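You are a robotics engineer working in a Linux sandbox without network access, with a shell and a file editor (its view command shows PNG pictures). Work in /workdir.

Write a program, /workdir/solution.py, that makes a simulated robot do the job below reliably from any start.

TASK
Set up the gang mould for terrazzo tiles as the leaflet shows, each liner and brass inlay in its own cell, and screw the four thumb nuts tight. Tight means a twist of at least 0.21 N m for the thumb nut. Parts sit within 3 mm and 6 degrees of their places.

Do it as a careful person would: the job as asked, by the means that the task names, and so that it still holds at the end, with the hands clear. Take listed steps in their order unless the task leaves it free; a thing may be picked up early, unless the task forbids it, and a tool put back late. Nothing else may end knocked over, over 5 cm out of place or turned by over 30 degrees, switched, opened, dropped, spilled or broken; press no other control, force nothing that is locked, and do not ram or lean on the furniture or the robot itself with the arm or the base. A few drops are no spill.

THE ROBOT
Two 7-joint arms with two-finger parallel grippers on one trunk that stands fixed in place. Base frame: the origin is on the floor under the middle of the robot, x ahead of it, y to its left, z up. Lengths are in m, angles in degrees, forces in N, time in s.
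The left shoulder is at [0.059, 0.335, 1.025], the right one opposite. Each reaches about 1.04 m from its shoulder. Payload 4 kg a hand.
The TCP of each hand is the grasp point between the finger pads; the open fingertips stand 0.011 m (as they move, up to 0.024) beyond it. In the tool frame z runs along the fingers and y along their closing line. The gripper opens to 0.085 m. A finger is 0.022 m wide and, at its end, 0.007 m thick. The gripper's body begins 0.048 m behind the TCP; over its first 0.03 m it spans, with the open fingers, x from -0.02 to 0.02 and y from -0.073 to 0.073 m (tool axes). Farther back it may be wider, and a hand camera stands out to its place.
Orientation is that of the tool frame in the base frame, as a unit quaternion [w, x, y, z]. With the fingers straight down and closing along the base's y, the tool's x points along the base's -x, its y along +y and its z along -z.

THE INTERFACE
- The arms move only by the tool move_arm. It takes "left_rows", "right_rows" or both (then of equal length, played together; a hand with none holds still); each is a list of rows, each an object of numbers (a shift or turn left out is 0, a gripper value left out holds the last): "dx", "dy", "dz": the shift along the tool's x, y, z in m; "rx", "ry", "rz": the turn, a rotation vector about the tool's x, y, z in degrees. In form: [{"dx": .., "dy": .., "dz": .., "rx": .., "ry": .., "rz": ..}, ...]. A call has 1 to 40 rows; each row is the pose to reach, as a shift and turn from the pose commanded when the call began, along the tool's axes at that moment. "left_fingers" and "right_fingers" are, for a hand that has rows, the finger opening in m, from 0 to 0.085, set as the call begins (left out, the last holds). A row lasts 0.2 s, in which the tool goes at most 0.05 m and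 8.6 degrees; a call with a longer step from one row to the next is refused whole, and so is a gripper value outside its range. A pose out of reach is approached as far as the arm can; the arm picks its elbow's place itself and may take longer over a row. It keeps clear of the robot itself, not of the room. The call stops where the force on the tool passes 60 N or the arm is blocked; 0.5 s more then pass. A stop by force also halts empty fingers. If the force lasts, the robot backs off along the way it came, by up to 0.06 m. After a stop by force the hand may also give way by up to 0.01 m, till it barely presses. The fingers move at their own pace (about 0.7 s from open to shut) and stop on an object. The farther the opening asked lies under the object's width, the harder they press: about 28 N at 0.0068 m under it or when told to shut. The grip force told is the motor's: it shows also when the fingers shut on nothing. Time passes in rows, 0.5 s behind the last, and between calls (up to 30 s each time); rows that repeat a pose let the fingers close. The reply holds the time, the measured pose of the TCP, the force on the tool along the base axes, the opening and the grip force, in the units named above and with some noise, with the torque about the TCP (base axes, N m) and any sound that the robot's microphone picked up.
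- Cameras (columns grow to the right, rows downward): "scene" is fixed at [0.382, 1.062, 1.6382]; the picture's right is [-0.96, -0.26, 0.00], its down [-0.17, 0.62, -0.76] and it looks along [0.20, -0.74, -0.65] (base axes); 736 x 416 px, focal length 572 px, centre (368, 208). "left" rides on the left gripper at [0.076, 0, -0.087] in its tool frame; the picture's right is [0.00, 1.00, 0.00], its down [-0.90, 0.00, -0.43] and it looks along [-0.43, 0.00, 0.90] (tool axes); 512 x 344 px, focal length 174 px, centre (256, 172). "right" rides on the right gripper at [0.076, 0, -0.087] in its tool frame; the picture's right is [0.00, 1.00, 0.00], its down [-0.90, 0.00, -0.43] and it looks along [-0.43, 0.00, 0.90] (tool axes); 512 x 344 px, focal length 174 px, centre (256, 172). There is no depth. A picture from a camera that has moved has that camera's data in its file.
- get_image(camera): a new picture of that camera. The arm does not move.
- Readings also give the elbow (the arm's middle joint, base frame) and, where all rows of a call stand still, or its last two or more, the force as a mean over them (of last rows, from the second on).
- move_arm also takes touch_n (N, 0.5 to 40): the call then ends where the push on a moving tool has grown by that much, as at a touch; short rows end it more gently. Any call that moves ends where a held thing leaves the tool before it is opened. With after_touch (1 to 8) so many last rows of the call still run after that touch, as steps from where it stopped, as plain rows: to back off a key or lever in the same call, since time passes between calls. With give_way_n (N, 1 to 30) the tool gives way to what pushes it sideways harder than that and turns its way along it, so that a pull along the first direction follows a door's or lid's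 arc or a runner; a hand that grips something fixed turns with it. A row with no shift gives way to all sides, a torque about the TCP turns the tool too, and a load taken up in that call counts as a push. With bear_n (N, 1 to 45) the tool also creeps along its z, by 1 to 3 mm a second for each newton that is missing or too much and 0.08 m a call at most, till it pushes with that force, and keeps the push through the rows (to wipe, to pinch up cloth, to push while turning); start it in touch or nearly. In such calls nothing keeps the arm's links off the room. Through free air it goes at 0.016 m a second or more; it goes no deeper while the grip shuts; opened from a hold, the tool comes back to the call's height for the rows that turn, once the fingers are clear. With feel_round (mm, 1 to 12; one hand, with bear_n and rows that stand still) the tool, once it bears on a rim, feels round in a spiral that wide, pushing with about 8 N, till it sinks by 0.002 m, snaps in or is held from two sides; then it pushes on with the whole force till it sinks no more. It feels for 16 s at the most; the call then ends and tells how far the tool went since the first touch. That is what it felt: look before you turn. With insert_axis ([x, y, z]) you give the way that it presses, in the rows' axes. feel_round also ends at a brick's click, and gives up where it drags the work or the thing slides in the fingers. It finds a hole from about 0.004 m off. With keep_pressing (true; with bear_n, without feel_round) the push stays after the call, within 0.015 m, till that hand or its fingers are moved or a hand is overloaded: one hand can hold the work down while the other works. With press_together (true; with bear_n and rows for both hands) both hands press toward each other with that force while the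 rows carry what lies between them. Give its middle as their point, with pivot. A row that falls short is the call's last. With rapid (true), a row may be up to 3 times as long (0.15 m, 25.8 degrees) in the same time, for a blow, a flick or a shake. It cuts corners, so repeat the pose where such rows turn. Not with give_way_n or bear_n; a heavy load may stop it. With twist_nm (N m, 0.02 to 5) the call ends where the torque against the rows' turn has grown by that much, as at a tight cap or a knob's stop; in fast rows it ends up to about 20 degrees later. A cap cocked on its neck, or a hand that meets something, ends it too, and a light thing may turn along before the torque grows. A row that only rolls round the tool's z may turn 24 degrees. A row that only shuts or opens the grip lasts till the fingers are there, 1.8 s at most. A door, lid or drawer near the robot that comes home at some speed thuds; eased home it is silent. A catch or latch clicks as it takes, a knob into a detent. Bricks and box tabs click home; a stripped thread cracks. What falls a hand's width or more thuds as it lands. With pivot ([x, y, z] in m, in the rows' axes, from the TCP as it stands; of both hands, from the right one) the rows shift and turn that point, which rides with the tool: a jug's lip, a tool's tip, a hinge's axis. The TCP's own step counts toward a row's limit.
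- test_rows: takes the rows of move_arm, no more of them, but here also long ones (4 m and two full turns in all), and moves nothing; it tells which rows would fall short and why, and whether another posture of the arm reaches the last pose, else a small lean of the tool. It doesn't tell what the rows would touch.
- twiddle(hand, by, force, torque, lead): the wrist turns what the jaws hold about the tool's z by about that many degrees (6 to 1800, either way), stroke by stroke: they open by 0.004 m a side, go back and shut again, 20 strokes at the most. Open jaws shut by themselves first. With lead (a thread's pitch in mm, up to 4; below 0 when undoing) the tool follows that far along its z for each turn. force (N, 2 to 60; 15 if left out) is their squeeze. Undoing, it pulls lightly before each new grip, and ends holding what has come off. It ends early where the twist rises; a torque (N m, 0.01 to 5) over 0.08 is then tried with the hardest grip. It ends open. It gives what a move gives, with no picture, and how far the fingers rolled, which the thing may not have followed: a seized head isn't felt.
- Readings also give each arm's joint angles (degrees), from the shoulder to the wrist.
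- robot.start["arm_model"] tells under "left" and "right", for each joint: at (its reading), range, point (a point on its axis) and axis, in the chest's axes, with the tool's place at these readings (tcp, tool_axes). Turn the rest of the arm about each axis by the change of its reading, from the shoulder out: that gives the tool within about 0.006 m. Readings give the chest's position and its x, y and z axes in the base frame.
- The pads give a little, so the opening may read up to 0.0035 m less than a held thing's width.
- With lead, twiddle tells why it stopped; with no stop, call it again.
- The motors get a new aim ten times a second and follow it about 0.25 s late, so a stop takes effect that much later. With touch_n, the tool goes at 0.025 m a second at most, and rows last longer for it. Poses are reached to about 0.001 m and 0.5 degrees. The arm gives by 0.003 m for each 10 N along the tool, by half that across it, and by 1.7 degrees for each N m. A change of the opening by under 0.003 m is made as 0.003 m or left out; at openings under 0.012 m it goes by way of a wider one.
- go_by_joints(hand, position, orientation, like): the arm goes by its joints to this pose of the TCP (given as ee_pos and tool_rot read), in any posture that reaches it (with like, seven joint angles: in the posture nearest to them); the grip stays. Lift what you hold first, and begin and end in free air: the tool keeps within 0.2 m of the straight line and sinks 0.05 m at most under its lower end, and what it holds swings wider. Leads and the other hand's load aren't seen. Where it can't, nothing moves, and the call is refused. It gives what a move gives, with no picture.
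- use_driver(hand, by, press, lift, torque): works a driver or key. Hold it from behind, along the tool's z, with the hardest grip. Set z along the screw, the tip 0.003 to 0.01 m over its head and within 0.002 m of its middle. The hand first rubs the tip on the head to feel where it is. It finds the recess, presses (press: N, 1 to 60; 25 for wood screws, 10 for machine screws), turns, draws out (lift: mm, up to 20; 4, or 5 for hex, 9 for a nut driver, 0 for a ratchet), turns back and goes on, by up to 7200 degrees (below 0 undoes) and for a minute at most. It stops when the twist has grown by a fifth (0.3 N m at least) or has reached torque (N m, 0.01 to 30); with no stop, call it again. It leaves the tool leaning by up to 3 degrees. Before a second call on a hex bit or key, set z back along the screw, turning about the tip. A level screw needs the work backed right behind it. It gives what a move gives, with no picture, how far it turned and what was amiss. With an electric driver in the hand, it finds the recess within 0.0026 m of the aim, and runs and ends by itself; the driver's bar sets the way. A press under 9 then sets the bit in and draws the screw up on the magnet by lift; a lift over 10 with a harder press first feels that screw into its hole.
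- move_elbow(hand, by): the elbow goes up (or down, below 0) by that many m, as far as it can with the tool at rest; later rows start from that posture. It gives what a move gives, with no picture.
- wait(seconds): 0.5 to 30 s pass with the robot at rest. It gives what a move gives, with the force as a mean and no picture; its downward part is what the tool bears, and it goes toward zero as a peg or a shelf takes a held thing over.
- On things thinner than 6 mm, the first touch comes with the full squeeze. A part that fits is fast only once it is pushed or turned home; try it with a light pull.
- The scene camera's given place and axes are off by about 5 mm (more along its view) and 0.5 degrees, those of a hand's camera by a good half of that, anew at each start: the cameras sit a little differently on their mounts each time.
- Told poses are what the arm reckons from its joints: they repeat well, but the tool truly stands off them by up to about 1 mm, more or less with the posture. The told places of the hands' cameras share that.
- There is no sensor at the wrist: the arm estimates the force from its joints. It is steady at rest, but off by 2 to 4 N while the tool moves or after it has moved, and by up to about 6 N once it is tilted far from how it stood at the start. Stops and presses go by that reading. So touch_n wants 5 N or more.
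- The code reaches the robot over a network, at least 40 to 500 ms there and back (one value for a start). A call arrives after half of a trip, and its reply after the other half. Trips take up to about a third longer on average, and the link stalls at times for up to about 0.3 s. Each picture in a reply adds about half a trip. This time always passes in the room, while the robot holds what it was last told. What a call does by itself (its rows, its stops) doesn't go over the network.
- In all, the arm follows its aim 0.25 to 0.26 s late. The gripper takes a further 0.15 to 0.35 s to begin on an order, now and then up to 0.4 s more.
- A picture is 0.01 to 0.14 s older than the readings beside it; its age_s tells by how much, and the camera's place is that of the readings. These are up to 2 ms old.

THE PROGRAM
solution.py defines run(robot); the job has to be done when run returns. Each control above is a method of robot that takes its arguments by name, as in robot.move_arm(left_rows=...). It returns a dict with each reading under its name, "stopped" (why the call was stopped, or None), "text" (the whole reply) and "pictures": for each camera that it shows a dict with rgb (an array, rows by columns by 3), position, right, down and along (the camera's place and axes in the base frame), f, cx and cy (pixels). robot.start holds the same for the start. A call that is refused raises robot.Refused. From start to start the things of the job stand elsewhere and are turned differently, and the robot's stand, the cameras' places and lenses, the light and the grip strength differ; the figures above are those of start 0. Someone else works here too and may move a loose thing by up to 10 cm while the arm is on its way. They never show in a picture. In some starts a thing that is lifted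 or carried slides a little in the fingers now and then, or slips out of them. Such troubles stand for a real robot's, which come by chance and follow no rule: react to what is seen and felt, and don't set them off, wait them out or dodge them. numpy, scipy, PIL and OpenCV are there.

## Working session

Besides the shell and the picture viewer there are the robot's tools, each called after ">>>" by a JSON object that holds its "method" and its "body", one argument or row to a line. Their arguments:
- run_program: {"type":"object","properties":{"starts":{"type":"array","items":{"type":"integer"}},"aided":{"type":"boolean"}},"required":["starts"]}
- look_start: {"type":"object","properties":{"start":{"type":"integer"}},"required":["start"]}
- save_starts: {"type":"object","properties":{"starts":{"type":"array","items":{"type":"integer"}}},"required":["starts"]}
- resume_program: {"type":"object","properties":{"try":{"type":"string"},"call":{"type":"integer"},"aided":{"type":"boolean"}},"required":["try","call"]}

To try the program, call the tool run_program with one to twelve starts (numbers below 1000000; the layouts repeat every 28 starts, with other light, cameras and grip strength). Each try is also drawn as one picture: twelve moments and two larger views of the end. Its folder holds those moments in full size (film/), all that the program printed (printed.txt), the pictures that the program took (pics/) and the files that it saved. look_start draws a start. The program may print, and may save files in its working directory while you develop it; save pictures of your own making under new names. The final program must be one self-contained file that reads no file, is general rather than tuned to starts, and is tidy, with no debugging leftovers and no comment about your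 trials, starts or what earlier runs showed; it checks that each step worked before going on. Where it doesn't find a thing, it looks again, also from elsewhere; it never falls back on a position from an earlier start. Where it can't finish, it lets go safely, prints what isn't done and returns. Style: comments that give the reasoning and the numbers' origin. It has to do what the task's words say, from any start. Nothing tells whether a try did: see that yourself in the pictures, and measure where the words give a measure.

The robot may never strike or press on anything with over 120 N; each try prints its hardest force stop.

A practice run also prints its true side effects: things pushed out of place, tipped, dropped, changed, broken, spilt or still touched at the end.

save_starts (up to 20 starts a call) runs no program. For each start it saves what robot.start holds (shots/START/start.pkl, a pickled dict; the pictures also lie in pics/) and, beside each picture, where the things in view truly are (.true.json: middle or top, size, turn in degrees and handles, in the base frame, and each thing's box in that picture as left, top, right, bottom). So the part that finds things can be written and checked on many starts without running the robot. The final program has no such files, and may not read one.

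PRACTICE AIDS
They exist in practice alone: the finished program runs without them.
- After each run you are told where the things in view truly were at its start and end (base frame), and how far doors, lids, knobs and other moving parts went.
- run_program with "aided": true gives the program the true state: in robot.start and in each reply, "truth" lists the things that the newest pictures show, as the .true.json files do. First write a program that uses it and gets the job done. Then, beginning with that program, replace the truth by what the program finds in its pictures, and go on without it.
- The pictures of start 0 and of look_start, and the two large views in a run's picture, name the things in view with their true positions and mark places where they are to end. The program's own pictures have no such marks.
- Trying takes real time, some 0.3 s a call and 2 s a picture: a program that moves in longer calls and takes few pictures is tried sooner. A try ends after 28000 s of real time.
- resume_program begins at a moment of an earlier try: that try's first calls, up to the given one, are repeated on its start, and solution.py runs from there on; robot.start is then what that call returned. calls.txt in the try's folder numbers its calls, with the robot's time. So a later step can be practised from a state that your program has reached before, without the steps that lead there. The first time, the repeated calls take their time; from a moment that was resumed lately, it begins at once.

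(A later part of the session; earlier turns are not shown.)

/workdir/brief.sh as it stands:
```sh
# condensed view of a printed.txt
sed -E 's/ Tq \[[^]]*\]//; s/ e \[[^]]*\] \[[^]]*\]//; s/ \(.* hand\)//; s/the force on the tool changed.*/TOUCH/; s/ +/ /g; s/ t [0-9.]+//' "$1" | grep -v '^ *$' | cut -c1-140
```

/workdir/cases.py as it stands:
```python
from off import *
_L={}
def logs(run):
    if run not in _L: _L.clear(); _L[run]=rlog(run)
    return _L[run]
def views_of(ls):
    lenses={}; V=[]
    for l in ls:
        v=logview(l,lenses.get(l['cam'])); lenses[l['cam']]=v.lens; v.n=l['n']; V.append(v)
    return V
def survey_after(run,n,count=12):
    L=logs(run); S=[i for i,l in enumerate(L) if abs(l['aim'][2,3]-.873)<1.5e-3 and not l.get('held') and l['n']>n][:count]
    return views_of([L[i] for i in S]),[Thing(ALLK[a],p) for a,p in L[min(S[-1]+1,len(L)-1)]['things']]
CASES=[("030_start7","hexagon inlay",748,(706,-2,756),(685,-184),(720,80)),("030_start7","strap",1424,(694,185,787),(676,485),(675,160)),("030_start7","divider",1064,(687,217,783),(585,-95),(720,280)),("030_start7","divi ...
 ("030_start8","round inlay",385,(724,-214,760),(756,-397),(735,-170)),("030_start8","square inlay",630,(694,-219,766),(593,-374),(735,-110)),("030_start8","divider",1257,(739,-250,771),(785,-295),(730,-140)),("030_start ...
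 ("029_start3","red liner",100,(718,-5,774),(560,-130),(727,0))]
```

>>> {"method": "run_program", "body": {
  "starts": [112,116,117,118,119,120,121,122],
  "aided": true
}}

```text
start 112: the program ran to its end; ended at 2221 s after 1002 calls; force stops 0; side effects: none; picture: runs/037_start112/film.png
truly, at the start (base frame, m): gang mould base middle [0.754, 0.025, 0.767], turned -89.0 degrees; slotted side middle [0.689, 0.262, 0.771], turned 2.0 degrees; clamp strap middle [0.684, 0.434, 0.761], turned 2.0 degrees; slotted side middle [0.688, 0.319, 0.771], turned 2.0 degrees; clamp strap middle [0.686, 0.377, 0.761], turned 2.0 degrees; divider middle [0.585, -0.195, 0.77], turned -90.0 degrees; divider middle [0.635, -0.195, 0.77], turned -90.0 degrees; divider middle [0.685, -0.195, 0.77], turned -90.0 degrees; divider middle [0.735, -0.195, 0.77], turned -90.0 degrees; divider middle [0.785, -0.195, 0.77], turned -90.0 degrees; round inlay middle [0.765, -0.284, 0.758], turned -90.0 degrees; red liner middle [0.531, -0.081, 0.755], turned 14.0 degrees; square inlay middle [0.536, -0.178, 0.755], turned -13.0 degrees; blue liner middle [0.574, 0.166, 0.756], turned -86.0 degrees; green liner middle [0.61, -0.07, 0.755], turned -14.0 degrees; hexagon inlay middle [0.814, -0.287, 0.758], turned -91.0 degrees
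truly, at the end (base frame, m): gang mould base middle [0.748, 0.042, 0.767], turned -82.0 degrees; slotted side middle [0.698, 0.036, 0.765], turned -82.0 degrees; clamp strap middle [0.698, 0.035, 0.783], turned -82.0 degrees; slotted side middle [0.798, 0.049, 0.765], turned 98.0 degrees; clamp strap middle [0.798, 0.048, 0.783], turned -82.0 degrees; divider middle [0.733, 0.157, 0.772], turned -172.0 degrees; divider middle [0.741, 0.1, 0.772], turned -172.0 degrees; divider middle [0.756, -0.015, 0.772], turned 8.0 degrees; divider middle [0.748, 0.043, 0.772], turned -172.0 degrees; divider middle [0.765, -0.072, 0.772], turned -172.0 degrees; round inlay middle [0.729, 0.128, 0.769], turned -52.0 degrees; red liner middle [0.737, 0.129, 0.758], turned -82.0 degrees; square inlay middle [0.736, 0.07, 0.769], turned 7.0 degrees; blue liner middle [0.744, 0.071, 0.758], turned -83.0 degrees; green liner middle [0.752, 0.014, 0.757], turned -82.0 degrees; hexagon inlay middle [0.752, -0.044, 0.769], turned -83.0 degrees
seats 20 tight 4 calls 1002 cpu 146
939 s: the fingers did not close on the thumb nut

start 116: the program ran to its end; ended at 2102 s after 974 calls; force stops 0; side effects: none; picture: runs/037_start116/film.png
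truly, at the start (base frame, m): gang mould base middle [0.751, 0.055, 0.767], turned -94.0 degrees; slotted side middle [0.672, 0.26, 0.771], turned 0.0 degrees; clamp strap middle [0.672, 0.432, 0.761], turned 0.0 degrees; slotted side middle [0.672, 0.317, 0.771], turned 0.0 degrees; clamp strap middle [0.672, 0.375, 0.761], turned 0.0 degrees; divider middle [0.585, -0.195, 0.77], turned -90.0 degrees; divider middle [0.635, -0.195, 0.77], turned -90.0 degrees; divider middle [0.685, -0.195, 0.77], turned -90.0 degrees; divider middle [0.735, -0.195, 0.77], turned -90.0 degrees; divider middle [0.785, -0.195, 0.77], turned -90.0 degrees; round inlay middle [0.75, -0.292, 0.758], turned -179.0 degrees; red liner middle [0.57, 0.002, 0.756], turned -91.0 degrees; square inlay middle [0.567, -0.316, 0.758], turned -128.0 degrees; blue liner middle [0.593, 0.158, 0.756], turned 57.0 degrees; green liner middle [0.568, -0.076, 0.755], turned -91.0 degrees; hexagon inlay middle [0.84, -0.325, 0.754], turned 100.0 degrees
truly, at the end (base frame, m): gang mould base middle [0.722, 0.067, 0.767], turned -87.0 degrees; slotted side middle [0.672, 0.064, 0.765], turned -86.0 degrees; clamp strap middle [0.773, 0.07, 0.783], turned -86.0 degrees; slotted side middle [0.773, 0.07, 0.765], turned 94.0 degrees; clamp strap middle [0.672, 0.065, 0.783], turned -86.0 degrees; divider middle [0.715, 0.183, 0.772], turned -176.0 degrees; divider middle [0.719, 0.125, 0.772], turned -177.0 degrees; divider middle [0.727, 0.009, 0.772], turned 4.0 degrees; divider middle [0.723, 0.067, 0.772], turned -176.0 degrees; divider middle [0.73, -0.049, 0.772], turned 4.0 degrees; round inlay middle [0.71, 0.153, 0.769], turned 109.0 degrees; red liner middle [0.718, 0.154, 0.758], turned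 -86.0 degrees; square inlay middle [0.713, 0.095, 0.769], turned -176.0 degrees; blue liner middle [0.721, 0.096, 0.758], turned -86.0 degrees; green liner middle [0.725, 0.038, 0.757], turned -86.0 degrees; hexagon inlay middle [0.72, -0.02, 0.769], turned 93.0 degrees
seats 20 tight 4 calls 974 cpu 141
297 s: stopped in row 8 (left hand): the held thing left the tool; the commanded pose is now the measured one
415 s: stopped in row 5 (right hand): the held thing left the tool; the commanded pose is now the measured one
576 s: stopped in row 3 (right hand): the held thing left the tool; the commanded pose is now the measured one

start 117: the program ran to its end; ended at 2208 s after 849 calls; force stops 0; side effects: none; picture: runs/037_start117/film.png
truly, at the start (base frame, m): gang mould base middle [0.746, 0.105, 0.767], turned -86.0 degrees; slotted side middle [0.695, 0.312, 0.771], turned -3.0 degrees; clamp strap middle [0.704, 0.484, 0.761], turned -3.0 degrees; slotted side middle [0.698, 0.369, 0.771], turned -3.0 degrees; clamp strap middle [0.701, 0.427, 0.761], turned -3.0 degrees; divider middle [0.585, -0.145, 0.77], turned -90.0 degrees; divider middle [0.635, -0.145, 0.77], turned -90.0 degrees; divider middle [0.685, -0.145, 0.77], turned -90.0 degrees; divider middle [0.735, -0.145, 0.77], turned -90.0 degrees; divider middle [0.785, -0.145, 0.77], turned -90.0 degrees; round inlay middle [0.844, -0.229, 0.749], turned -122.0 degrees; red liner middle [0.589, 0.058, 0.756], turned -84.0 degrees; square inlay middle [0.532, -0.256, 0.755], turned 62.0 degrees; blue liner middle [0.572, 0.2, 0.756], turned 127.0 degrees; green liner middle [0.593, -0.034, 0.755], turned -87.0 degrees; hexagon inlay middle [0.685, -0.234, 0.758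], turned -90.0 degrees
truly, at the end (base frame, m): gang mould base middle [0.727, 0.114, 0.767], turned -85.0 degrees; slotted side middle [0.777, 0.118, 0.765], turned 95.0 degrees; clamp strap middle [0.776, 0.118, 0.783], turned -85.0 degrees; slotted side middle [0.677, 0.109, 0.765], turned -85.0 degrees; clamp strap middle [0.677, 0.109, 0.783], turned -85.0 degrees; divider middle [0.716, 0.229, 0.772], turned -175.0 degrees; divider middle [0.722, 0.171, 0.772], turned -175.0 degrees; divider middle [0.726, 0.113, 0.772], turned -175.0 degrees; divider middle [0.731, 0.056, 0.772], turned -175.0 degrees; divider middle [0.737, -0.002, 0.772], turned 5.0 degrees; round inlay middle [0.711, 0.2, 0.769], turned -102.0 degrees; red liner middle [0.719, 0.2, 0.758], turned -85.0 degrees; square inlay middle [0.717, 0.141, 0.769], turned 95.0 degrees; blue liner middle [0.724, 0.143, 0.758], turned -85.0 degrees; green liner middle [0.729, 0.085, 0.757], turned -85.0 degrees; hexagon inlay middle [0.726, 0.026, 0.769], turned 154.0 degrees
seats 20 tight 4 calls 849 cpu 90

start 118: the program ran to its end; ended at 1938 s after 836 calls; force stops 0; side effects: none; picture: runs/037_start118/film.png
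truly, at the start (base frame, m): gang mould base middle [0.749, 0.146, 0.767], turned -92.0 degrees; slotted side middle [0.685, 0.364, 0.771], turned 0.0 degrees; clamp strap middle [0.685, 0.536, 0.761], turned 0.0 degrees; slotted side middle [0.685, 0.421, 0.771], turned 0.0 degrees; clamp strap middle [0.685, 0.479, 0.761], turned 0.0 degrees; divider middle [0.585, -0.095, 0.77], turned -90.0 degrees; divider middle [0.635, -0.095, 0.77], turned -90.0 degrees; divider middle [0.685, -0.095, 0.77], turned -90.0 degrees; divider middle [0.735, -0.095, 0.77], turned -90.0 degrees; divider middle [0.785, -0.095, 0.77], turned -90.0 degrees; round inlay middle [0.765, -0.184, 0.758], turned -90.0 degrees; red liner middle [0.59, 0.106, 0.756], turned -90.0 degrees; square inlay middle [0.538, -0.06, 0.756], turned 32.0 degrees; blue liner middle [0.546, 0.269, 0.756], turned 128.0 degrees; green liner middle [0.59, 0.028, 0.755], turned -90.0 degrees; hexagon inlay middle [0.882, -0.207, 0.749], turned 0.0 degrees
truly, at the end (base frame, m): gang mould base middle [0.722, 0.158, 0.767], turned -91.0 degrees; slotted side middle [0.772, 0.157, 0.765], turned 90.0 degrees; clamp strap middle [0.772, 0.157, 0.783], turned -90.0 degrees; slotted side middle [0.672, 0.159, 0.765], turned -91.0 degrees; clamp strap middle [0.672, 0.158, 0.783], turned 89.0 degrees; divider middle [0.722, 0.273, 0.772], turned -1.0 degrees; divider middle [0.722, 0.215, 0.772], turned -1.0 degrees; divider middle [0.722, 0.157, 0.772], turned 179.0 degrees; divider middle [0.721, 0.1, 0.772], turned 179.0 degrees; divider middle [0.719, 0.042, 0.772], turned -1.0 degrees; round inlay middle [0.714, 0.245, 0.769], turned -15.0 degrees; red liner middle [0.722, 0.245, 0.758], turned -91.0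 degrees; square inlay middle [0.714, 0.187, 0.769], turned -1.0 degrees; blue liner middle [0.722, 0.187, 0.758], turned -91.0 degrees; green liner middle [0.721, 0.129, 0.757], turned -91.0 degrees; hexagon inlay middle [0.713, 0.07, 0.769], turned -30.0 degrees
seats 20 tight 4 calls 836 cpu 69

start 119: the program ran to its end; ended at 5238 s after 2198 calls; force stops 0; side effects: none; picture: runs/037_start119/film.png
truly, at the start (base frame, m): gang mould base middle [0.754, 0.145, 0.767], turned -89.0 degrees; slotted side middle [0.761, 0.595, 0.754], turned 176.0 degrees; clamp strap middle [0.678, 0.542, 0.761], turned -2.0 degrees; slotted side middle [0.674, 0.427, 0.771], turned -2.0 degrees; clamp strap middle [0.676, 0.485, 0.761], turned -2.0 degrees; divider middle [0.585, -0.095, 0.77], turned -90.0 degrees; divider middle [0.635, -0.095, 0.77], turned -90.0 degrees; divider middle [0.685, -0.095, 0.77], turned -90.0 degrees; divider middle [0.735, -0.095, 0.77], turned -90.0 degrees; divider middle [0.785, -0.095, 0.77], turned -90.0 degrees; round inlay middle [0.537, -0.151, 0.756], turned -118.0 degrees; red liner middle [0.525, 0.104, 0.753], turned 175.0 degrees; square inlay middle [0.586, -0.214, 0.758], turned 26.0 degrees; blue liner middle [0.571, 0.273, 0.756], turned -132.0 degrees; green liner middle [0.559, 0.014, 0.755], turned 177.0 degrees; hexagon inlay middle [0.685, -0.184, 0.758], turned -90.0 degrees
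truly, at the end (base frame, m): gang mould base middle [0.726, 0.157, 0.767], turned -89.0 degrees; slotted side middle [0.776, 0.157, 0.765], turned 91.0 degrees; clamp strap middle [0.776, 0.156, 0.783], turned -89.0 degrees; slotted side middle [0.677, 0.157, 0.765], turned -89.0 degrees; clamp strap middle [0.677, 0.156, 0.783], turned -89.0 degrees; divider middle [0.725, 0.273, 0.772], turned -179.0 degrees; divider middle [0.726, 0.215, 0.772], turned -179.0 degrees; divider middle [0.727, 0.157, 0.772], turned -179.0 degrees; divider middle [0.727, 0.099, 0.772], turned -179.0 degrees; divider middle [0.728, 0.041, 0.772], turned 0.0 degrees; round inlay middle [0.718, 0.244, 0.769], turned 53.0 degrees; red liner middle [0.725, 0.244, 0.758], turned -89.0 degrees; square inlay middle [0.718, 0.186, 0.769], turned 91.0 degrees; blue liner middle [0.726, 0.186, 0.758], turned -90.0 degrees; green liner middle [0.726, 0.127, 0.757], turned -89.0 degrees; hexagon inlay middle [0.719, 0.069, 0.769], turned 151.0 degrees
seats 19 tight 3 calls 2198 cpu 921
1183 s: stopped in row 1 (left hand): the held thing left the tool; the commanded pose is now the measured one
2144 s: stopped in row 4 (left hand): the held thing left the tool; the commanded pose is now the measured one
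2328 s: the thumb nut 3 does not go in
2496 s: the thumb nut 3 does not go in
3086 s: the thumb nut did not get down to its spot
3672 s: no way was found to bring the thumb nut 4
4072 s: no way was found to bring the thumb nut 4
4341 s: no way was found to bring the thumb nut 4
4520 s: no way was found to bring the thumb nut 4
4666 s: no way was found to bring the thumb nut 4
5210 s: no way was found to bring the thumb nut 4
GIVE UP no way was found to bring the thumb nut 4

start 120: the program ran to its end; ended at 909 s after 353 calls; force stops 0; side effects: none; picture: runs/037_start120/film.png
truly, at the start (base frame, m): gang mould base middle [0.747, -0.073, 0.767], turned 95.0 degrees; slotted side middle [0.685, 0.164, 0.771], turned 0.0 degrees; clamp strap middle [0.685, 0.336, 0.761], turned 0.0 degrees; slotted side middle [0.685, 0.221, 0.771], turned 0.0 degrees; clamp strap middle [0.685, 0.279, 0.761], turned 0.0 degrees; divider middle [0.585, -0.295, 0.77], turned -90.0 degrees; divider middle [0.635, -0.295, 0.77], turned -90.0 degrees; divider middle [0.685, -0.295, 0.77], turned -90.0 degrees; divider middle [0.735, -0.295, 0.77], turned -90.0 degrees; divider middle [0.785, -0.295, 0.77], turned -90.0 degrees; round inlay middle [0.756, -0.397, 0.758], turned -7.0 degrees; red liner middle [0.523, -0.139, 0.753], turned -177.0 degrees; square inlay middle [0.593, -0.374, 0.758], turned 142.0 degrees; blue liner middle [0.561, 0.061, 0.756], turned 155.0 degrees; green liner middle [0.61, -0.178, 0.755], turned 14.0 degrees; hexagon inlay middle [0.839, -0.418, 0.755], turned -18.0 degrees
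truly, at the end (base frame, m): gang mould base middle [0.726, -0.077, 0.767], turned 90.0 degrees; slotted side middle [0.676, -0.077, 0.765], turned -91.0 degrees; clamp strap middle [0.685, 0.336, 0.761], turned 0.0 degrees; slotted side middle [0.776, -0.078, 0.765], turned 89.0 degrees; clamp strap middle [0.685, 0.279, 0.761], turned 0.0 degrees; divider middle [0.585, -0.295, 0.77], turned -90.0 degrees; divider middle [0.635, -0.295, 0.77], turned -90.0 degrees; divider middle [0.685, -0.295, 0.77], turned -90.0 degrees; divider middle [0.735, -0.295, 0.77], turned -90.0 degrees; divider middle [0.785, -0.295, 0.77], turned -90.0 degrees; round inlay middle [0.756, -0.397, 0.758], turned -7.0 degrees; red liner middle [0.726, -0.164, 0.758], turned 90.0 degrees; square inlay middle [0.593, -0.374, 0.758], turned 142.0 degrees; blue liner middle [0.726, -0.107, 0.758], turned 89.0 degrees; green liner middle [0.726, -0.048, 0.757], turned 90.0 degrees; hexagon inlay middle [0.839, -0.418, 0.755], turned -18.0 degrees
seats 5 tight 0 calls 353 cpu 172
454 s: stopped in row 20 (left hand): the held thing left the tool; the commanded pose is now the measured one
528 s: no way was found to bring the yellow liner
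615 s: no way was found to bring the yellow liner
701 s: no way was found to bring the yellow liner
787 s: no way was found to bring the yellow liner
873 s: no way was found to bring the yellow liner
GIVE UP no way was found to bring the yellow liner

start 121: the program ran to its end; ended at 2357 s after 1003 calls; force stops 0; side effects: none; picture: runs/037_start121/film.png
truly, at the start (base frame, m): gang mould base middle [0.753, 0.03, 0.767], turned -90.0 degrees; slotted side middle [0.685, 0.264, 0.771], turned 0.0 degrees; clamp strap middle [0.685, 0.436, 0.761], turned 0.0 degrees; slotted side middle [0.685, 0.321, 0.771], turned 0.0 degrees; clamp strap middle [0.685, 0.379, 0.761], turned 0.0 degrees; divider middle [0.58, -0.197, 0.77], turned -91.0 degrees; divider middle [0.63, -0.198, 0.77], turned -91.0 degrees; divider middle [0.68, -0.199, 0.77], turned -91.0 degrees; divider middle [0.73, -0.2, 0.77], turned -91.0 degrees; divider middle [0.78, -0.2, 0.77], turned -91.0 degrees; round inlay middle [0.847, -0.337, 0.749], turned -27.0 degrees; red liner middle [0.55, 0.006, 0.756], turned 98.0 degrees; square inlay middle [0.554, -0.28, 0.758], turned 4.0 degrees; blue liner middle [0.61, 0.158, 0.756], turned -27.0 degrees; green liner middle [0.566, -0.074, 0.755], turned 3.0 degrees; hexagon inlay middle [0.665, -0.298, 0.758], turned -40.0 degrees
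truly, at the end (base frame, m): gang mould base middle [0.738, 0.023, 0.767], turned -83.0 degrees; slotted side middle [0.689, 0.018, 0.765], turned -83.0 degrees; clamp strap middle [0.689, 0.018, 0.783], turned -83.0 degrees; slotted side middle [0.788, 0.03, 0.765], turned 97.0 degrees; clamp strap middle [0.789, 0.029, 0.783], turned -83.0 degrees; divider middle [0.725, 0.139, 0.772], turned -173.0 degrees; divider middle [0.732, 0.081, 0.772], turned -173.0 degrees; divider middle [0.746, -0.034, 0.772], turned 7.0 degrees; divider middle [0.739, 0.023, 0.772], turned -173.0 degrees; divider middle [0.753, -0.091, 0.772], turned 7.0 degrees; round inlay middle [0.72, 0.108, 0.769], turned -11.0 degrees; red liner middle [0.728, 0.11, 0.758], turned -83.0 degrees; square inlay middle [0.726, 0.051, 0.769], turned -83.0 degrees; blue liner middle [0.735, 0.052, 0.758], turned -83.0 degrees; green liner middle [0.742, -0.006, 0.757], turned -83.0 degrees; hexagon inlay middle [0.741, -0.064, 0.769], turned -142.0 degrees
seats 20 tight 4 calls 1003 cpu 140
274 s: stopped in row 8 (right hand): the held thing left the tool; the commanded pose is now the measured one

start 122: the program ran to its end; ended at 1812 s after 841 calls; force stops 0; side effects: none; picture: runs/037_start122/film.png
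truly, at the start (base frame, m): gang mould base middle [0.75, 0.091, 0.767], turned -89.0 degrees; slotted side middle [0.685, 0.314, 0.771], turned 0.0 degrees; clamp strap middle [0.685, 0.486, 0.761], turned 0.0 degrees; slotted side middle [0.685, 0.371, 0.771], turned 0.0 degrees; clamp strap middle [0.685, 0.429, 0.761], turned 0.0 degrees; divider middle [0.585, -0.145, 0.77], turned -90.0 degrees; divider middle [0.635, -0.145, 0.77], turned -90.0 degrees; divider middle [0.685, -0.145, 0.77], turned -90.0 degrees; divider middle [0.735, -0.145, 0.77], turned -90.0 degrees; divider middle [0.785, -0.145, 0.77], turned -90.0 degrees; round inlay middle [0.679, -0.233, 0.758], turned -131.0 degrees; red liner middle [0.59, 0.056, 0.756], turned -90.0 degrees; square inlay middle [0.607, -0.224, 0.758], turned 28.0 degrees; blue liner middle [0.547, 0.227, 0.756], turned 105.0 degrees; green liner middle [0.625, -0.022, 0.755], turned 5.0 degrees; hexagon inlay middle [0.548, -0.224, 0.758], turned -81.0 degrees
truly, at the end (base frame, m): gang mould base middle [0.728, 0.108, 0.767], turned -89.0 degrees; slotted side middle [0.678, 0.106, 0.765], turned -89.0 degrees; clamp strap middle [0.678, 0.108, 0.783], turned -88.0 degrees; slotted side middle [0.778, 0.109, 0.765], turned 92.0 degrees; clamp strap middle [0.777, 0.11, 0.783], turned -89.0 degrees; divider middle [0.725, 0.224, 0.772], turned -179.0 degrees; divider middle [0.727, 0.166, 0.772], turned -179.0 degrees; divider middle [0.729, 0.108, 0.772], turned -179.0 degrees; divider middle [0.729, 0.05, 0.772], turned -179.0 degrees; divider middle [0.73, -0.009, 0.772], turned 1.0 degrees; round inlay middle [0.719, 0.194, 0.769], turned -71.0 degrees; red liner middle [0.726, 0.195, 0.758],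 turned -88.0 degrees; square inlay middle [0.72, 0.136, 0.769], turned 91.0 degrees; blue liner middle [0.728, 0.137, 0.758], turned -88.0 degrees; green liner middle [0.729, 0.079, 0.757], turned -88.0 degrees; hexagon inlay middle [0.722, 0.02, 0.769], turned -28.0 degrees
seats 20 tight 4 calls 841 cpu 75
```

```bash
cd /workdir; cat t78.py t84.py t77.py tr.sh; grep -n '^!!' runs/037_start120/trace.txt; awk '/plan yellow/{p=1} p' runs/037_start120/trace.txt | grep -v '\[look' | cut -c1-200 | head -50
```

```text
from cases import *
# top view of the believed world at a call
def topview(things,c,r=.2,px=700):
    im=np.full((px,px,3),255,np.uint8); s=px/(2*r)
    col={'wood':(150,200,230),'grey':(120,120,120),'white':(200,200,200),'dark':(0,0,0),'brass':(0,150,200),'red':(0,0,255),'green':(0,170,0),'blue':(255,0,0),'yellow':(0,220,220)}
    S=sorted([(apply(t.pose,so.corners)[:,2].max(),i,j) for i,t in enumerate(things) for j,so in enumerate(t.kind.shape.solids)])
    for _,i,j in S:
        t=things[i]; P=apply(t.pose,t.kind.shape.solids[j].corners); uv=np.c_[-(P[:,1]-c[1]),-(P[:,0]-c[0])]*s+px/2
        h=cv2.convexHull(uv.round().astype(np.int32)); cv2.fillConvexPoly(im,h,col[t.kind.colour]); cv2.polylines(im,[h],True,(60,60,60),1)
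    return im
def bench_at(run,c):
    L=logs(run); i=min(range(len(L)),key=lambda k:abs(L[k]['n']-int(c))); b=Bench(); b.things=[Thing(ALLK[a],p) for a,p in L[i]['things']]
    for s in b.seats:
        if not s.on or s.on.thing: b.adopt(s)
    return b
if __name__=='__main__':
    ims=[]
    for a in sys.argv[1:]:
        run,c=a.split(':'); b=bench_at(run,c); ims.append(topview(b.things,b.base.pose[:3,3]-(.06,.03,0),.24,500))
    mont(ims,3,'v/a.png')
from t78 import *
import time
for a in sys.argv[1:]:
    run,c,name=a.split(':'); b=bench_at(run,c); k=ALLK[name.replace('_',' ')]
    for t in b.loose(k):
        print(name,pp(t.pose)); room=b.room(t); t.pose=room.lay(k,t.pose); print(' laid',pp(t.pose))
        seat=next(s for s in b.seats if s.kind is k and not s.thing)
        for leg in range(4):
            t0=time.time(); c,direct,cost=plan_carry(t,alike(k,raised(b.place_of(seat),seat.rest)),seat.entry+.005,room,b.base.pose)
            if not c: print('  NONE',round(time.time()-t0,1),len(free_spots(k,room,b.base.pose))); break
            print('  ',c.hand,direct,round(cost,1),'w',round(c.width*1000,1),'play',c.play,pp(c.origin@c.grip@DOWN),'->',pp(c.target@c.grip@DOWN),'|',pp(c.target),round(time.time()-t0,1))
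            if direct: break
            t.pose=c.target
            if k is SIDES and askew(t.pose): t.pose=levelled(t.pose); t.pose[2,3]=apply(c.target,k.corners)[:,2].min()
from cases import *
# usage: t77.py run:call[:raw] ...  whole pictures with the world drawn
ims=[]
for a in sys.argv[1:]:
    run,c,*raw=a.split(':'); L=logs(run); i=min(range(len(L)),key=lambda k:abs(L[k]['n']-int(c)))
    ims.append(draw(logview(L[i]),[] if raw else world(L[min(i+1,len(L)-1)]),2)[:560,130:900])
mont(ims,2,'v/a.png')
# tr.sh RUN FROM TO : condensed trace between two call numbers
bash brief.sh runs/$1/trace.txt | awk -v a=$2 -v b=$3 '/look/{n=$3+0} n>=a&&n<=b' | grep -v 'found\|^stroke\|traces' | sed -E 's/ F \[[^]]*\]//; s/: it sank and bears.*/ SANK/; s/ cpu.*//' | awk '/look/{printf "%s", $3 " "; next}{print}' | cut -c1-140
139:!! 454 s: stopped in row 20 (left hand): the held thing left the tool; the commanded pose is now the measured one
160:!! 528 s: no way was found to bring the yellow liner
180:!! 615 s: no way was found to bring the yellow liner
200:!! 701 s: no way was found to bring the yellow liner
220:!! 787 s: no way was found to bring the yellow liner
240:!! 873 s: no way was found to bring the yellow liner
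241:!! GIVE UP no way was found to bring the yellow liner
  plan yellow liner left True 1.86 10.0 26.7 6.0 0.0 0.0
  confirm yellow liner 0.56 0.48 [ 0.71  1.02  0.    0.    0.   -0.05]
gripped 26.7 l [573.6 -24.2 783.9] e [0.2 0.  0.2] [ 0.05 -0.01  0.12] F [ 1.8  0.8 -1.9] Tq [-0.26, 0.32, 0.2] w 26.7 22.7 t 445.1  
  held 0.49 0.49 0.34 [ 0.47 -0.12 -0.1  -0.02  0.18  0.14]
!! 454 s: stopped in row 20 (left hand): the held thing left the tool; the commanded pose is now the measured one
  mould 0.6 0.6 0.6 0.6 0.6 7228 [-0.04 -0.06 -0.67  0.07  0.    0.05]
  traces yellow liner [0.724 0.002 0.778] [ 0.768 -0.022  0.754] [0.766 0.03  0.754]
  mould 0.57 0.57 10708 [-0.61 -1.01  0.62 -0.03 -0.05 -0.22]
  examined yellow liner 0.36 0.21 0.16 [730.1 2.0 776.6] yaw 85.7 tilt 150.6
  found yellow liner [730.1 2.0 775.6] yaw 85.7 tilt 150.6
!! 528 s: no way was found to bring the yellow liner
  mould 0.63 0.63 0.63 0.63 0.63 6976 [ 0.71  1.22 -0.62  0.09 -0.01  0.13]
  mould 0.57 0.57 10656 [-0.77 -1.24  0.72 -0.05 -0.04 -0.12]
  examined yellow liner 0.36 0.21 0.15 [730.1 2.0 776.7] yaw 85.4 tilt 150.5
  found yellow liner [730.1 2.0 775.6] yaw 85.4 tilt 150.5
!! 615 s: no way was found to bring the yellow liner
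  mould 0.63 0.63 0.63 0.63 0.63 6979 [ 0.75  1.1  -0.62  0.09 -0.01  0.13]
  mould 0.55 0.55 10662 [-0.62 -1.18  0.76 -0.05 -0.06 -0.1 ]
  examined yellow liner 0.36 0.21 0.17 [730.1 2.1 776.8] yaw 85.0 tilt 150.5
  found yellow liner [730.1 2.1 775.6] yaw 85.0 tilt 150.5
!! 701 s: no way was found to bring the yellow liner
  mould 0.63 0.63 0.63 0.63 0.63 6973 [ 0.52  1.4  -0.6   0.09  0.01  0.11]
  mould 0.56 0.56 10631 [-0.7  -1.39  0.75 -0.06 -0.01 -0.12]
  examined yellow liner 0.37 0.2 0.14 [730.1 2.1 776.6] yaw 85.7 tilt 150.6
  found yellow liner [730.1 2.1 775.6] yaw 85.7 tilt 150.6
!! 787 s: no way was found to bring the yellow liner
  mould 0.63 0.63 0.63 0.63 0.62 6993 [ 0.64  1.31 -0.55  0.09 -0.01  0.08]
  mould 0.58 0.58 10674 [-0.58 -1.3   0.63 -0.04 -0.05 -0.11]
  examined yellow liner 0.37 0.21 0.18 [730.1 2.1 776.5] yaw 85.3 tilt 150.7
  found yellow liner [730.1 2.1 775.6] yaw 85.3 tilt 150.7
!! 873 s: no way was found to bring the yellow liner
!! GIVE UP no way was found to bring the yellow liner
```

View /workdir/runs/037_start120/film.png

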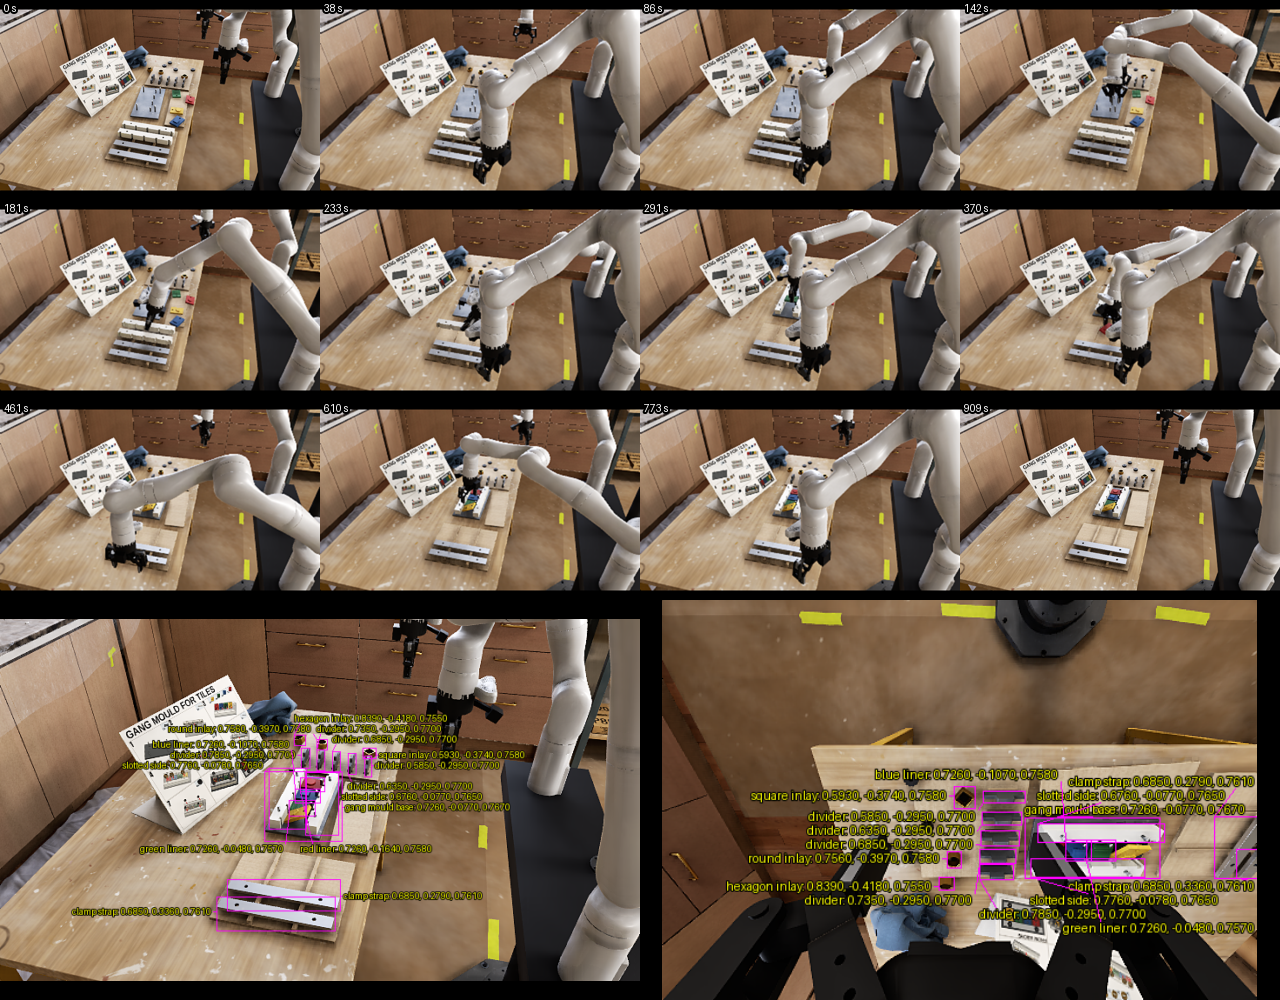

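```bash
cd /workdir && sed -n 139,160p runs/037_start120/trace.txt | grep look | tr '\n' ' '; echo; grep -n '^!!' runs/037_start119/trace.txt | cut -c1-120; awk '/!! 2144/{p=1} p' runs/037_start119/trace.txt | awk '/look/{printf "%s", $3 " "; next}{print}' | grep -v '^stroke' | sed -E 's/ F \[[^]]*\] Tq \[[^]]*\]//' | cut -c1-190 | head -120
```

```text
  [look l 178 ]   [look l 180 ]   [look l 182 ]   [look l 184 ]   [look l 186 ]   [look l 188 ]   [look r 191 ]   [look r 193 ]   [look r 195 ]   [look r 197 ]   [look r 199 ]   [look r 201 ]   [look l 204 ]   [look l 208 ]   [look l 210 ] 
68:!! 222 s: stopped in row 7 (left hand): the held thing left the tool; the commanded pose is now the measured one
137:!! 591 s: stopped in row 3 (left hand): the held thing left the tool; the commanded pose is now the measured one
239:!! 902 s: stopped in row 1 (left hand): the held thing left the tool; the commanded pose is now the measured one
323:!! 1183 s: stopped in row 1 (left hand): the held thing left the tool; the commanded pose is now the measured one
567:!! 2144 s: stopped in row 4 (left hand): the held thing left the tool; the commanded pose is now the measured one
621:!! 2328 s: the thumb nut 3 does not go in
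668:!! 2496 s: the thumb nut 3 does not go in
789:!! 3086 s: the thumb nut did not get down to its spot
887:!! 3672 s: no way was found to bring the thumb nut 4
971:!! 4072 s: no way was found to bring the thumb nut 4
1027:!! 4341 s: no way was found to bring the thumb nut 4
1070:!! 4520 s: no way was found to bring the thumb nut 4
1106:!! 4666 s: no way was found to bring the thumb nut 4
1218:!! 5210 s: no way was found to bring the thumb nut 4
1219:!! GIVE UP no way was found to bring the thumb nut 4
!! 2144 s: stopped in row 4 (left hand): the held thing left the tool; the commanded pose is now the measured one
938 940 942 944 946 948 951 953 955 957 959 961   mould 0.52 0.52 0.52 0.52 0.52 8545 [ 0.67  0.46 -0.   -0.08 -0.03  0.05]
  found thumb nut [677.7 -254.4 749.0] yaw -1.1 tilt 0.0
963 965 967   examined thumb nut 0.21 0.21 [678.1 -254.2 746.1] yaw 28.9 tilt 0.0
  found thumb nut [678.1 -254.2 749.0] yaw 28.9 tilt 0.0
  plan thumb nut 3 left True 2.21 25.0 30.0 6.0 0.0 0.0
972   confirm thumb nut 0.22 0.21 [ 1.37 -0.51 -0.    0.   -0.    0.03]
gripped 30.0 l [ 675.4 -249.7  778.8] e [-0.1  0.1  0.2] [ 0.11 -0.02  0.18] w 29.9 27.6 t 2226.9  
976   held 0.44 0.44 0.38 0.18 [-0.39 -0.09 -0.02  0.01 -0.   -0.03]
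981   held 0.28 0.27 0.18 0.16 [ 0.79  0.06 -3.15  0.01  0.08  0.02]
983   held 0.45 0.45 0.33 0.2 [ 0.38 -0.01 -2.17  0.   -0.11  0.02]
  mould 0.5 0.5 3485 [ 0.11  0.15 -0.1   0.03  0.01 -0.46]
nut 4.8 False l [775.6 248.7 832.5] e [ 0.4 -0.5 -0. ] [-0.12  0.05  0.21] w 29.9 27.4 t 2244.4  
993   held 0.5 0.5 0.5 0.22 [ 0.14  0.01 -1.17  0.   -2.83  0.1 ]
995   held 0.63 0.63 0.36 0.23 [ 0.02  0.01 -0.01  0.   -0.3   0.05]
  mould 0.5 0.5 3286 [ 0.19  0.   -0.15  0.03  0.01  0.15]
nut 4.3 False l [775.2 249.6 833.1] e [ 0.4 -0.3  0.3] [ 0.09 -0.09  0.18] w 29.9 27.3 t 2261.5  
1005   held 0.55 0.53 0.58 0.21 [ 0.09  0.08 -0.98  0.   -0.9   0.09]
  mould 0.52 0.52 3266 [ 0.03 -0.23 -0.23  0.02  0.02  0.09]
nut 4.6 False l [776.3 250.  834. ] e [ 0.4 -0.1  0.1] [-0.12  0.03 -0.08] w 29.9 27.6 t 2276.8  
1015   held 0.57 0.65 0.57 0.23 [-0.09  0.   -0.31 -0.   -1.03  0.12]
  mould 0.51 0.51 3225 [-0.07 -0.19 -0.16  0.03  0.01  0.25]
nut 5.3 False l [773.8 252.3 834.9] e [ 0.1 -0.   0.1] [0.05 0.09 0.07] w 29.9 27.8 t 2292.1  
1025   held 0.62 0.62 0.62 0.22 [ 0.02 -0.02 -0.13 -0.   -0.02  0.07]
  mould 0.5 0.5 3190 [-0.02  0.04 -0.22  0.03  0.02  0.02]
nut 4.8 False l [772.5 251.3 834.5] e [0.2 0.5 0.1] [-0.01  0.16  0.1 ] w 29.9 27.6 t 2307.3  
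1035   held 0.62 0.62 0.62 0.23 [ 0.01 -0.02 -0.05 -0.   -0.03  0.09]
  mould 0.5 0.5 3195 [ 0.02 -0.13 -0.15  0.03  0.01 -0.05]
nut 5.3 False l [773.8 249.1 835.4] e [ 0.1 -0.2  0.5] [ 0.14 -0.14 -0.01] w 29.9 27.2 t 2322.7  
!! 2328 s: the thumb nut 3 does not go in
1049   held 0.79 0.79 0.8 0.24 [-0.12 -0.02 -0.22 -0.01 -0.18  0.1 ]
set down -3.3 l [605.  102.4 782.4] e [-0.1  0.1 -0.3] [0.11 0.19 0.  ] w 29.9 27.4 t 2340.8  
1057 1059 1061 1063 1065 1067 1070 1072 1074 1076 1078 1080   mould 0.52 0.52 0.52 0.52 0.52 8569 [-0.13  0.38 -0.02 -0.09 -0.03  0.01]
  plan thumb nut 3 left True 0.72 5.0 30.0 6.0 0.0 0.0
1083   confirm thumb nut 0.18 0.16 [ 0.5  -0.63  0.    0.    0.   -0.23]
gripped 30.0 l [609.   94.9 777.1] e [0.2 0.  0.1] [ 0.07 -0.03  0.1 ] w 29.9 27.8 t 2400.2  
1087   held 0.36 0.37 0.17 0.13 [-0.6  -0.11 -0.03  0.02  0.01 -0.04]
1092   held 0.28 0.28 0.1 0.1 [ 0.18 -0.02  0.01  0.01  0.11 -0.02]
  mould 0.54 0.54 4155 [ 0.05 -0.8  -0.15  0.09  0.01  0.03]
nut 7.0 False l [773.8 245.6 827.3] e [ 0.2  0.  -0.5] [-0.31 -0.01  0.35] w 29.9 27.7 t 2415.2  
1102   held 0.3 0.15 0.3 0.11 [ 0.34 -0.   -0.74  0.02  1.25 -0.06]
  mould 0.55 0.55 4185 [ 0.1  -0.02 -0.14  0.1   0.02 -0.01]
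nut 6.2 False l [774.5 244.5 827.2] e [ 0.3 -0.4 -0.6] [ 0.1  -0.18 -0.15] w 29.9 27.8 t 2430.4  
1112   held 0.4 0.4 0.4 0.17 [ 0.56  0.13 -1.27  0.01  1.63  0.01]
  mould 0.51 0.42 4725 [-0.17 -0.04 -0.38  0.13  0.02 -0.02]
nut 5.2 False l [776.9 244.  828.1] e [ 0.5 -0.3 -0. ] [-0.04 -0.01  0.27] w 29.9 27.4 t 2445.1  
1122   held 0.44 0.44 0.45 0.17 [ 0.33  0.03 -0.64  0.02  0.14 -0.02]
  mould 0.49 0.49 4723 [-0.15  0.13 -0.36  0.12  0.02  0.01]
nut 5.5 False l [775.  245.7 828.9] e [-0.2  0.1 -0.1] [ 0.   -0.18  0.09] w 29.9 27.9 t 2460.5  
1132   held 0.44 0.45 0.45 0.17 [ 0.16  0.03 -0.18  0.01  0.3  -0.  ]
  mould 0.51 0.51 4711 [ 0.04 -0.04 -0.47  0.13  0.03 -0.01]
nut 5.4 False l [773.8 244.4 829.4] e [0.1 0.6 0.3] [ 0.03 -0.21 -0.16] w 29.9 27.6 t 2475.6  
1142   held 0.46 0.46 0.46 0.17 [ 0.02 -0.    0.   -0.01  0.42  0.05]
  mould 0.52 0.52 4718 [ 0.02 -0.06 -0.32  0.13  0.03  0.01]
nut 5.5 False l [775.4 242.6 829.4] e [0.2 0.5 0.2] [-0.13  0.2   0.03] w 29.9 27.3 t 2490.8  
!! 2496 s: the thumb nut 3 does not go in
1156   held 0.56 0.56 0.56 0.2 [ 0.32 -0.06 -0.54 -0.    0.34  0.04]
set down -2.7 l [606.6 154.5 777.5] e [0.5 0.  0.3] [0.21 0.03 0.07] w 29.9 28.0 t 2509.2  
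1162 1164 1166 1168 1170 1172 1175 1177 1179 1181 1183 1185   mould 0.51 0.51 0.51 0.51 0.48 8499 [ 0.07  0.65 -0.06 -0.08 -0.01 -0.11]
  gone thumb nut 0.18
  found thumb nut [607.4 156.3 749.0] yaw 1.1 tilt 0.0
1188 1190 1192   mould 0.47 0.47 11753 [ 0.06  0.37  0.02 -0.13  0.    0.18]
  examined thumb nut 0.18 0.18 [605.8 155.4 749.0] yaw 60.8 tilt 0.0
  traces thumb nut [0.612 0.151 0.754] [0.702 0.169 0.778] [0.534 0.153 0.794]
1196 1198 1202   mould 0.47 0.47 12258 [-0.04 -0.18 -0.01 -0.11  0.02 -0.02]
  examined thumb nut 0.06 0.1 [636.9 139.0 749.7] yaw 149.5 tilt 60.1
1205 1209 1211   mould 0.48 0.48 14920 [ 0.01  0.22 -0.1  -0.12  0.02  0.04]
  examined thumb nut 0.08 0.17 [734.5 167.5 740.0] yaw -45.1 tilt 0.0
1214 1218 1220   mould 0.51 0.51 5548 [-0.31  0.72 -0.16 -0.1  -0.01 -0.11]
  examined thumb nut 0.03 0.02 [516.2 129.6 792.6] yaw -172.9 tilt 84.9
  missing thumb nut
1224 1226 1230 1234 1238 1240 1244 1248 1252 1256 1260 1262   mould 0.5 0.5 0.5 0.5 0.5 9311 [ 0.4  -1.18  0.09 -0.09 -0.01 -0.01]
  found thumb nut [607.5 156.1 749.0] yaw 1.1 tilt 0.0
1267 1269 1273   mould 0.47 0.47 11775 [-0.06  0.15  0.28 -0.14  0.03  0.1 ]
  examined thumb nut 0.18 0.18 [606.5 156.0 746.0] yaw 0.8 tilt 0.0
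  traces thumb nut [0.606 0.151 0.754] [0.702 0.169 0.786] [0.648 0.119 0.754]
1276 1280 1282   mould 0.48 0.48 11728 [-0.08  0.31  0.37 -0.18  0.03 -0.01]
  examined thumb nut 0.18 0.18 [606.6 156.0 746.0] yaw 91.0 tilt 0.0
1286 1288 1290   mould 0.48 0.48 14919 [ 0.05 -0.11 -0.04 -0.13 -0.02  0.01]
  examined thumb nut 0.09 0.13 [719.0 172.9 742.2] yaw 140.4 tilt 18.6
1294 1296 1298   mould 0.51 0.51 13977 [-0.04  0.22 -0.14 -0.13 -0.01 -0.07]
  examined thumb nut 0.07 0.06 [635.8 141.3 783.3] yaw 8.5 tilt 80.6
  missing thumb nut
1302 1304 1306 1308 1310 1312 1317 1319 1321 1323 1325 1327   mould 0.48 0.48 0.48 0.48 0.48 14530 [-0.04 -0.87 -0.46  0.1  -0.01 -0.18]
  found thumb nut [607.5 156.1 749.0] yaw 1.1 tilt 0.0
1330 1334 1336   mould 0.48 0.48 11770 [-0.08  0.78  0.12 -0.19  0.01  0.23]
  examined thumb nut 0.05 0.05 [638.2 144.5 748.5] yaw 156.6 tilt 54.3
  traces thumb nut [0.608 0.151 0.754] [0.708 0.177 0.778] [0.648 0.117 0.754]
1340 1342 1346   mould 0.47 0.47 11928 [ 0.21 -0.14  0.21 -0.14  0.    0.05]
  examined thumb nut 0.06 0.07 [640.5 144.0 747.3] yaw -134.5 tilt 49.3
1349 1353 1355   mould 0.49 0.49 14503 [-0.13 -0.43 -0.04  0.03  0.01 -0.23]
  examined thumb nut 0.17 0.23 [687.5 172.3 740.0] yaw 136.5 tilt 0.0
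1358 1362 1364   mould 0.49 0.49 13898 [ 0.07  0.56 -0.05 -0.13 -0.02  0.11]
  examined thumb nut 0.07 0.05 [652.3 139.6 800.0] yaw 98.1 tilt 93.5
  missing thumb nut
  plan thumb nut 3 left False 11.72 15.0 30.0 6.0 41.56 0.0
1368   confirm thumb nut 0.68 [ 2.24 -1.09 -1.77  0.27 -0.52  0.66]
gripped 30.0 l [ 526.6 -270.   770.4] e [ 0.1 -0.5  0.1] [-0.01  0.22 -0.07] w 29.9 27.9 t 3069.7  
1372   held 0.47 0.47 0.46 0.44 [ 0.33  0.08  0.62 -0.04  0.53  0.03]
1378   held 0.51 0.51 0.31 0.45 [ 0.06  0.    0.03 -0.    0.21  0.02]
!! 3086 s: the thumb nut did not get down to its spot
1385   held 0.63 0.63 0.63 0.57 [ 0.3  -0.04 -0.43 -0.02  0.16  0.02]
set down -0.9 l [606.7  34.  777.4] e [ 0.6 -0.1  2.1] [-0.05 -0.56  0.05] w 29.9 28.1 t 3102.8  
1393 1395 1397 1399 1401 1403 1406 1408 1410 1412 1414 1416   mould 0.51 0.51 0.51 0.51 0.51 8590 [ 0.02 -0.23 -0.04 -0.08 -0.02 -0.05]
  traces thumb nut [0.614 0.151 0.754] [0.7   0.171 0.786] [0.534 0.153 0.794]
1419 1421 1423   mould 0.48 0.48 12625 [-0.08  0.36 -0.16 -0.16  0.01  0.12]
  examined thumb nut 0.06 0.08 [638.3 140.5 750.0] yaw 95.8 tilt 62.1
1427 1429 1431   mould 0.48 0.48 14804 [-0.05 -0.08 -0.01 -0.12  0.01 -0.05]
  examined thumb nut 0.08 0.06 [741.3 183.1 786.4] yaw 44.3 tilt 60.1
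1435 1437 1441   mould 0.52 0.52 5544 [-0.1   0.73 -0.15 -0.11  0.01 -0.04]
  examined thumb nut 0.04 0.02 [503.5 131.8 790.7] yaw -126.1 tilt 75.8
  missing thumb nut
1443 1445 1449 1453 1457 1459 1463 1467 1471 1475 1479 1481   mould 0.51 0.51 0.51 0.51 0.51 9411 [ 0.31 -1.04  0.06 -0.11 -0.01  0.01]
  traces thumb nut [0.702 0.169 0.786] [0.608 0.151 0.754] [0.704 0.113 0.77 ]
1486 1488 1490   mould 0.48 0.48 14878 [-0.22  0.04 -0.25 -0.13 -0.    0.07]
  examined thumb nut 0.09 0.18 [738.1 164.4 740.0] yaw -164.0 tilt 0.0
1494 1496 1500   mould 0.47 0.47 11924 [ 0.13  0.11  0.12 -0.12  0.    0.06]
  examined thumb nut 0.06 0.07 [640.7 143.5 747.5] yaw 136.4 tilt 49.9
1503 1507 1509   mould 0.48 0.48 13290 [ 0.05  0.14 -0.14 -0.12 -0.01 -0.13]
  examined thumb nut 0.22 0.15 [707.6 119.1 770.7] yaw 55.9 tilt 90.1
```

```bash
cd /workdir && python3 t77.py 037_start120:204 037_start120:210:r 037_start119:976:r 037_start119:1188:r && cat cases.py | head -60
```

```text
from off import *
_L={}
def logs(run):
    if run not in _L: _L.clear(); _L[run]=rlog(run)
    return _L[run]
def views_of(ls):
    lenses={}; V=[]
    for l in ls:
        v=logview(l,lenses.get(l['cam'])); lenses[l['cam']]=v.lens; v.n=l['n']; V.append(v)
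    return V
def survey_after(run,n,count=12):
    L=logs(run); S=[i for i,l in enumerate(L) if abs(l['aim'][2,3]-.873)<1.5e-3 and not l.get('held') and l['n']>n][:count]
    return views_of([L[i] for i in S]),[Thing(ALLK[a],p) for a,p in L[min(S[-1]+1,len(L)-1)]['things']]
CASES=[("030_start7","hexagon inlay",748,(706,-2,756),(685,-184),(720,80)),("030_start7","strap",1424,(694,185,787),(676,485),(675,160)),("030_start7","divider",1064,(687,217,783),(585,-95),(720,280)),("030_start7","divider",1178,(645,-20,753),(685,-95),(720,160)),
 ("030_start8","round inlay",385,(724,-214,760),(756,-397),(735,-170)),("030_start8","square inlay",630,(694,-219,766),(593,-374),(735,-110)),("030_start8","divider",1257,(739,-250,771),(785,-295),(730,-140)),("030_start8","divider",1482,(799,-253,757),(735,-295),(730,-24)),
 ("029_start3","red liner",100,(718,-5,774),(560,-130),(727,0))]
```

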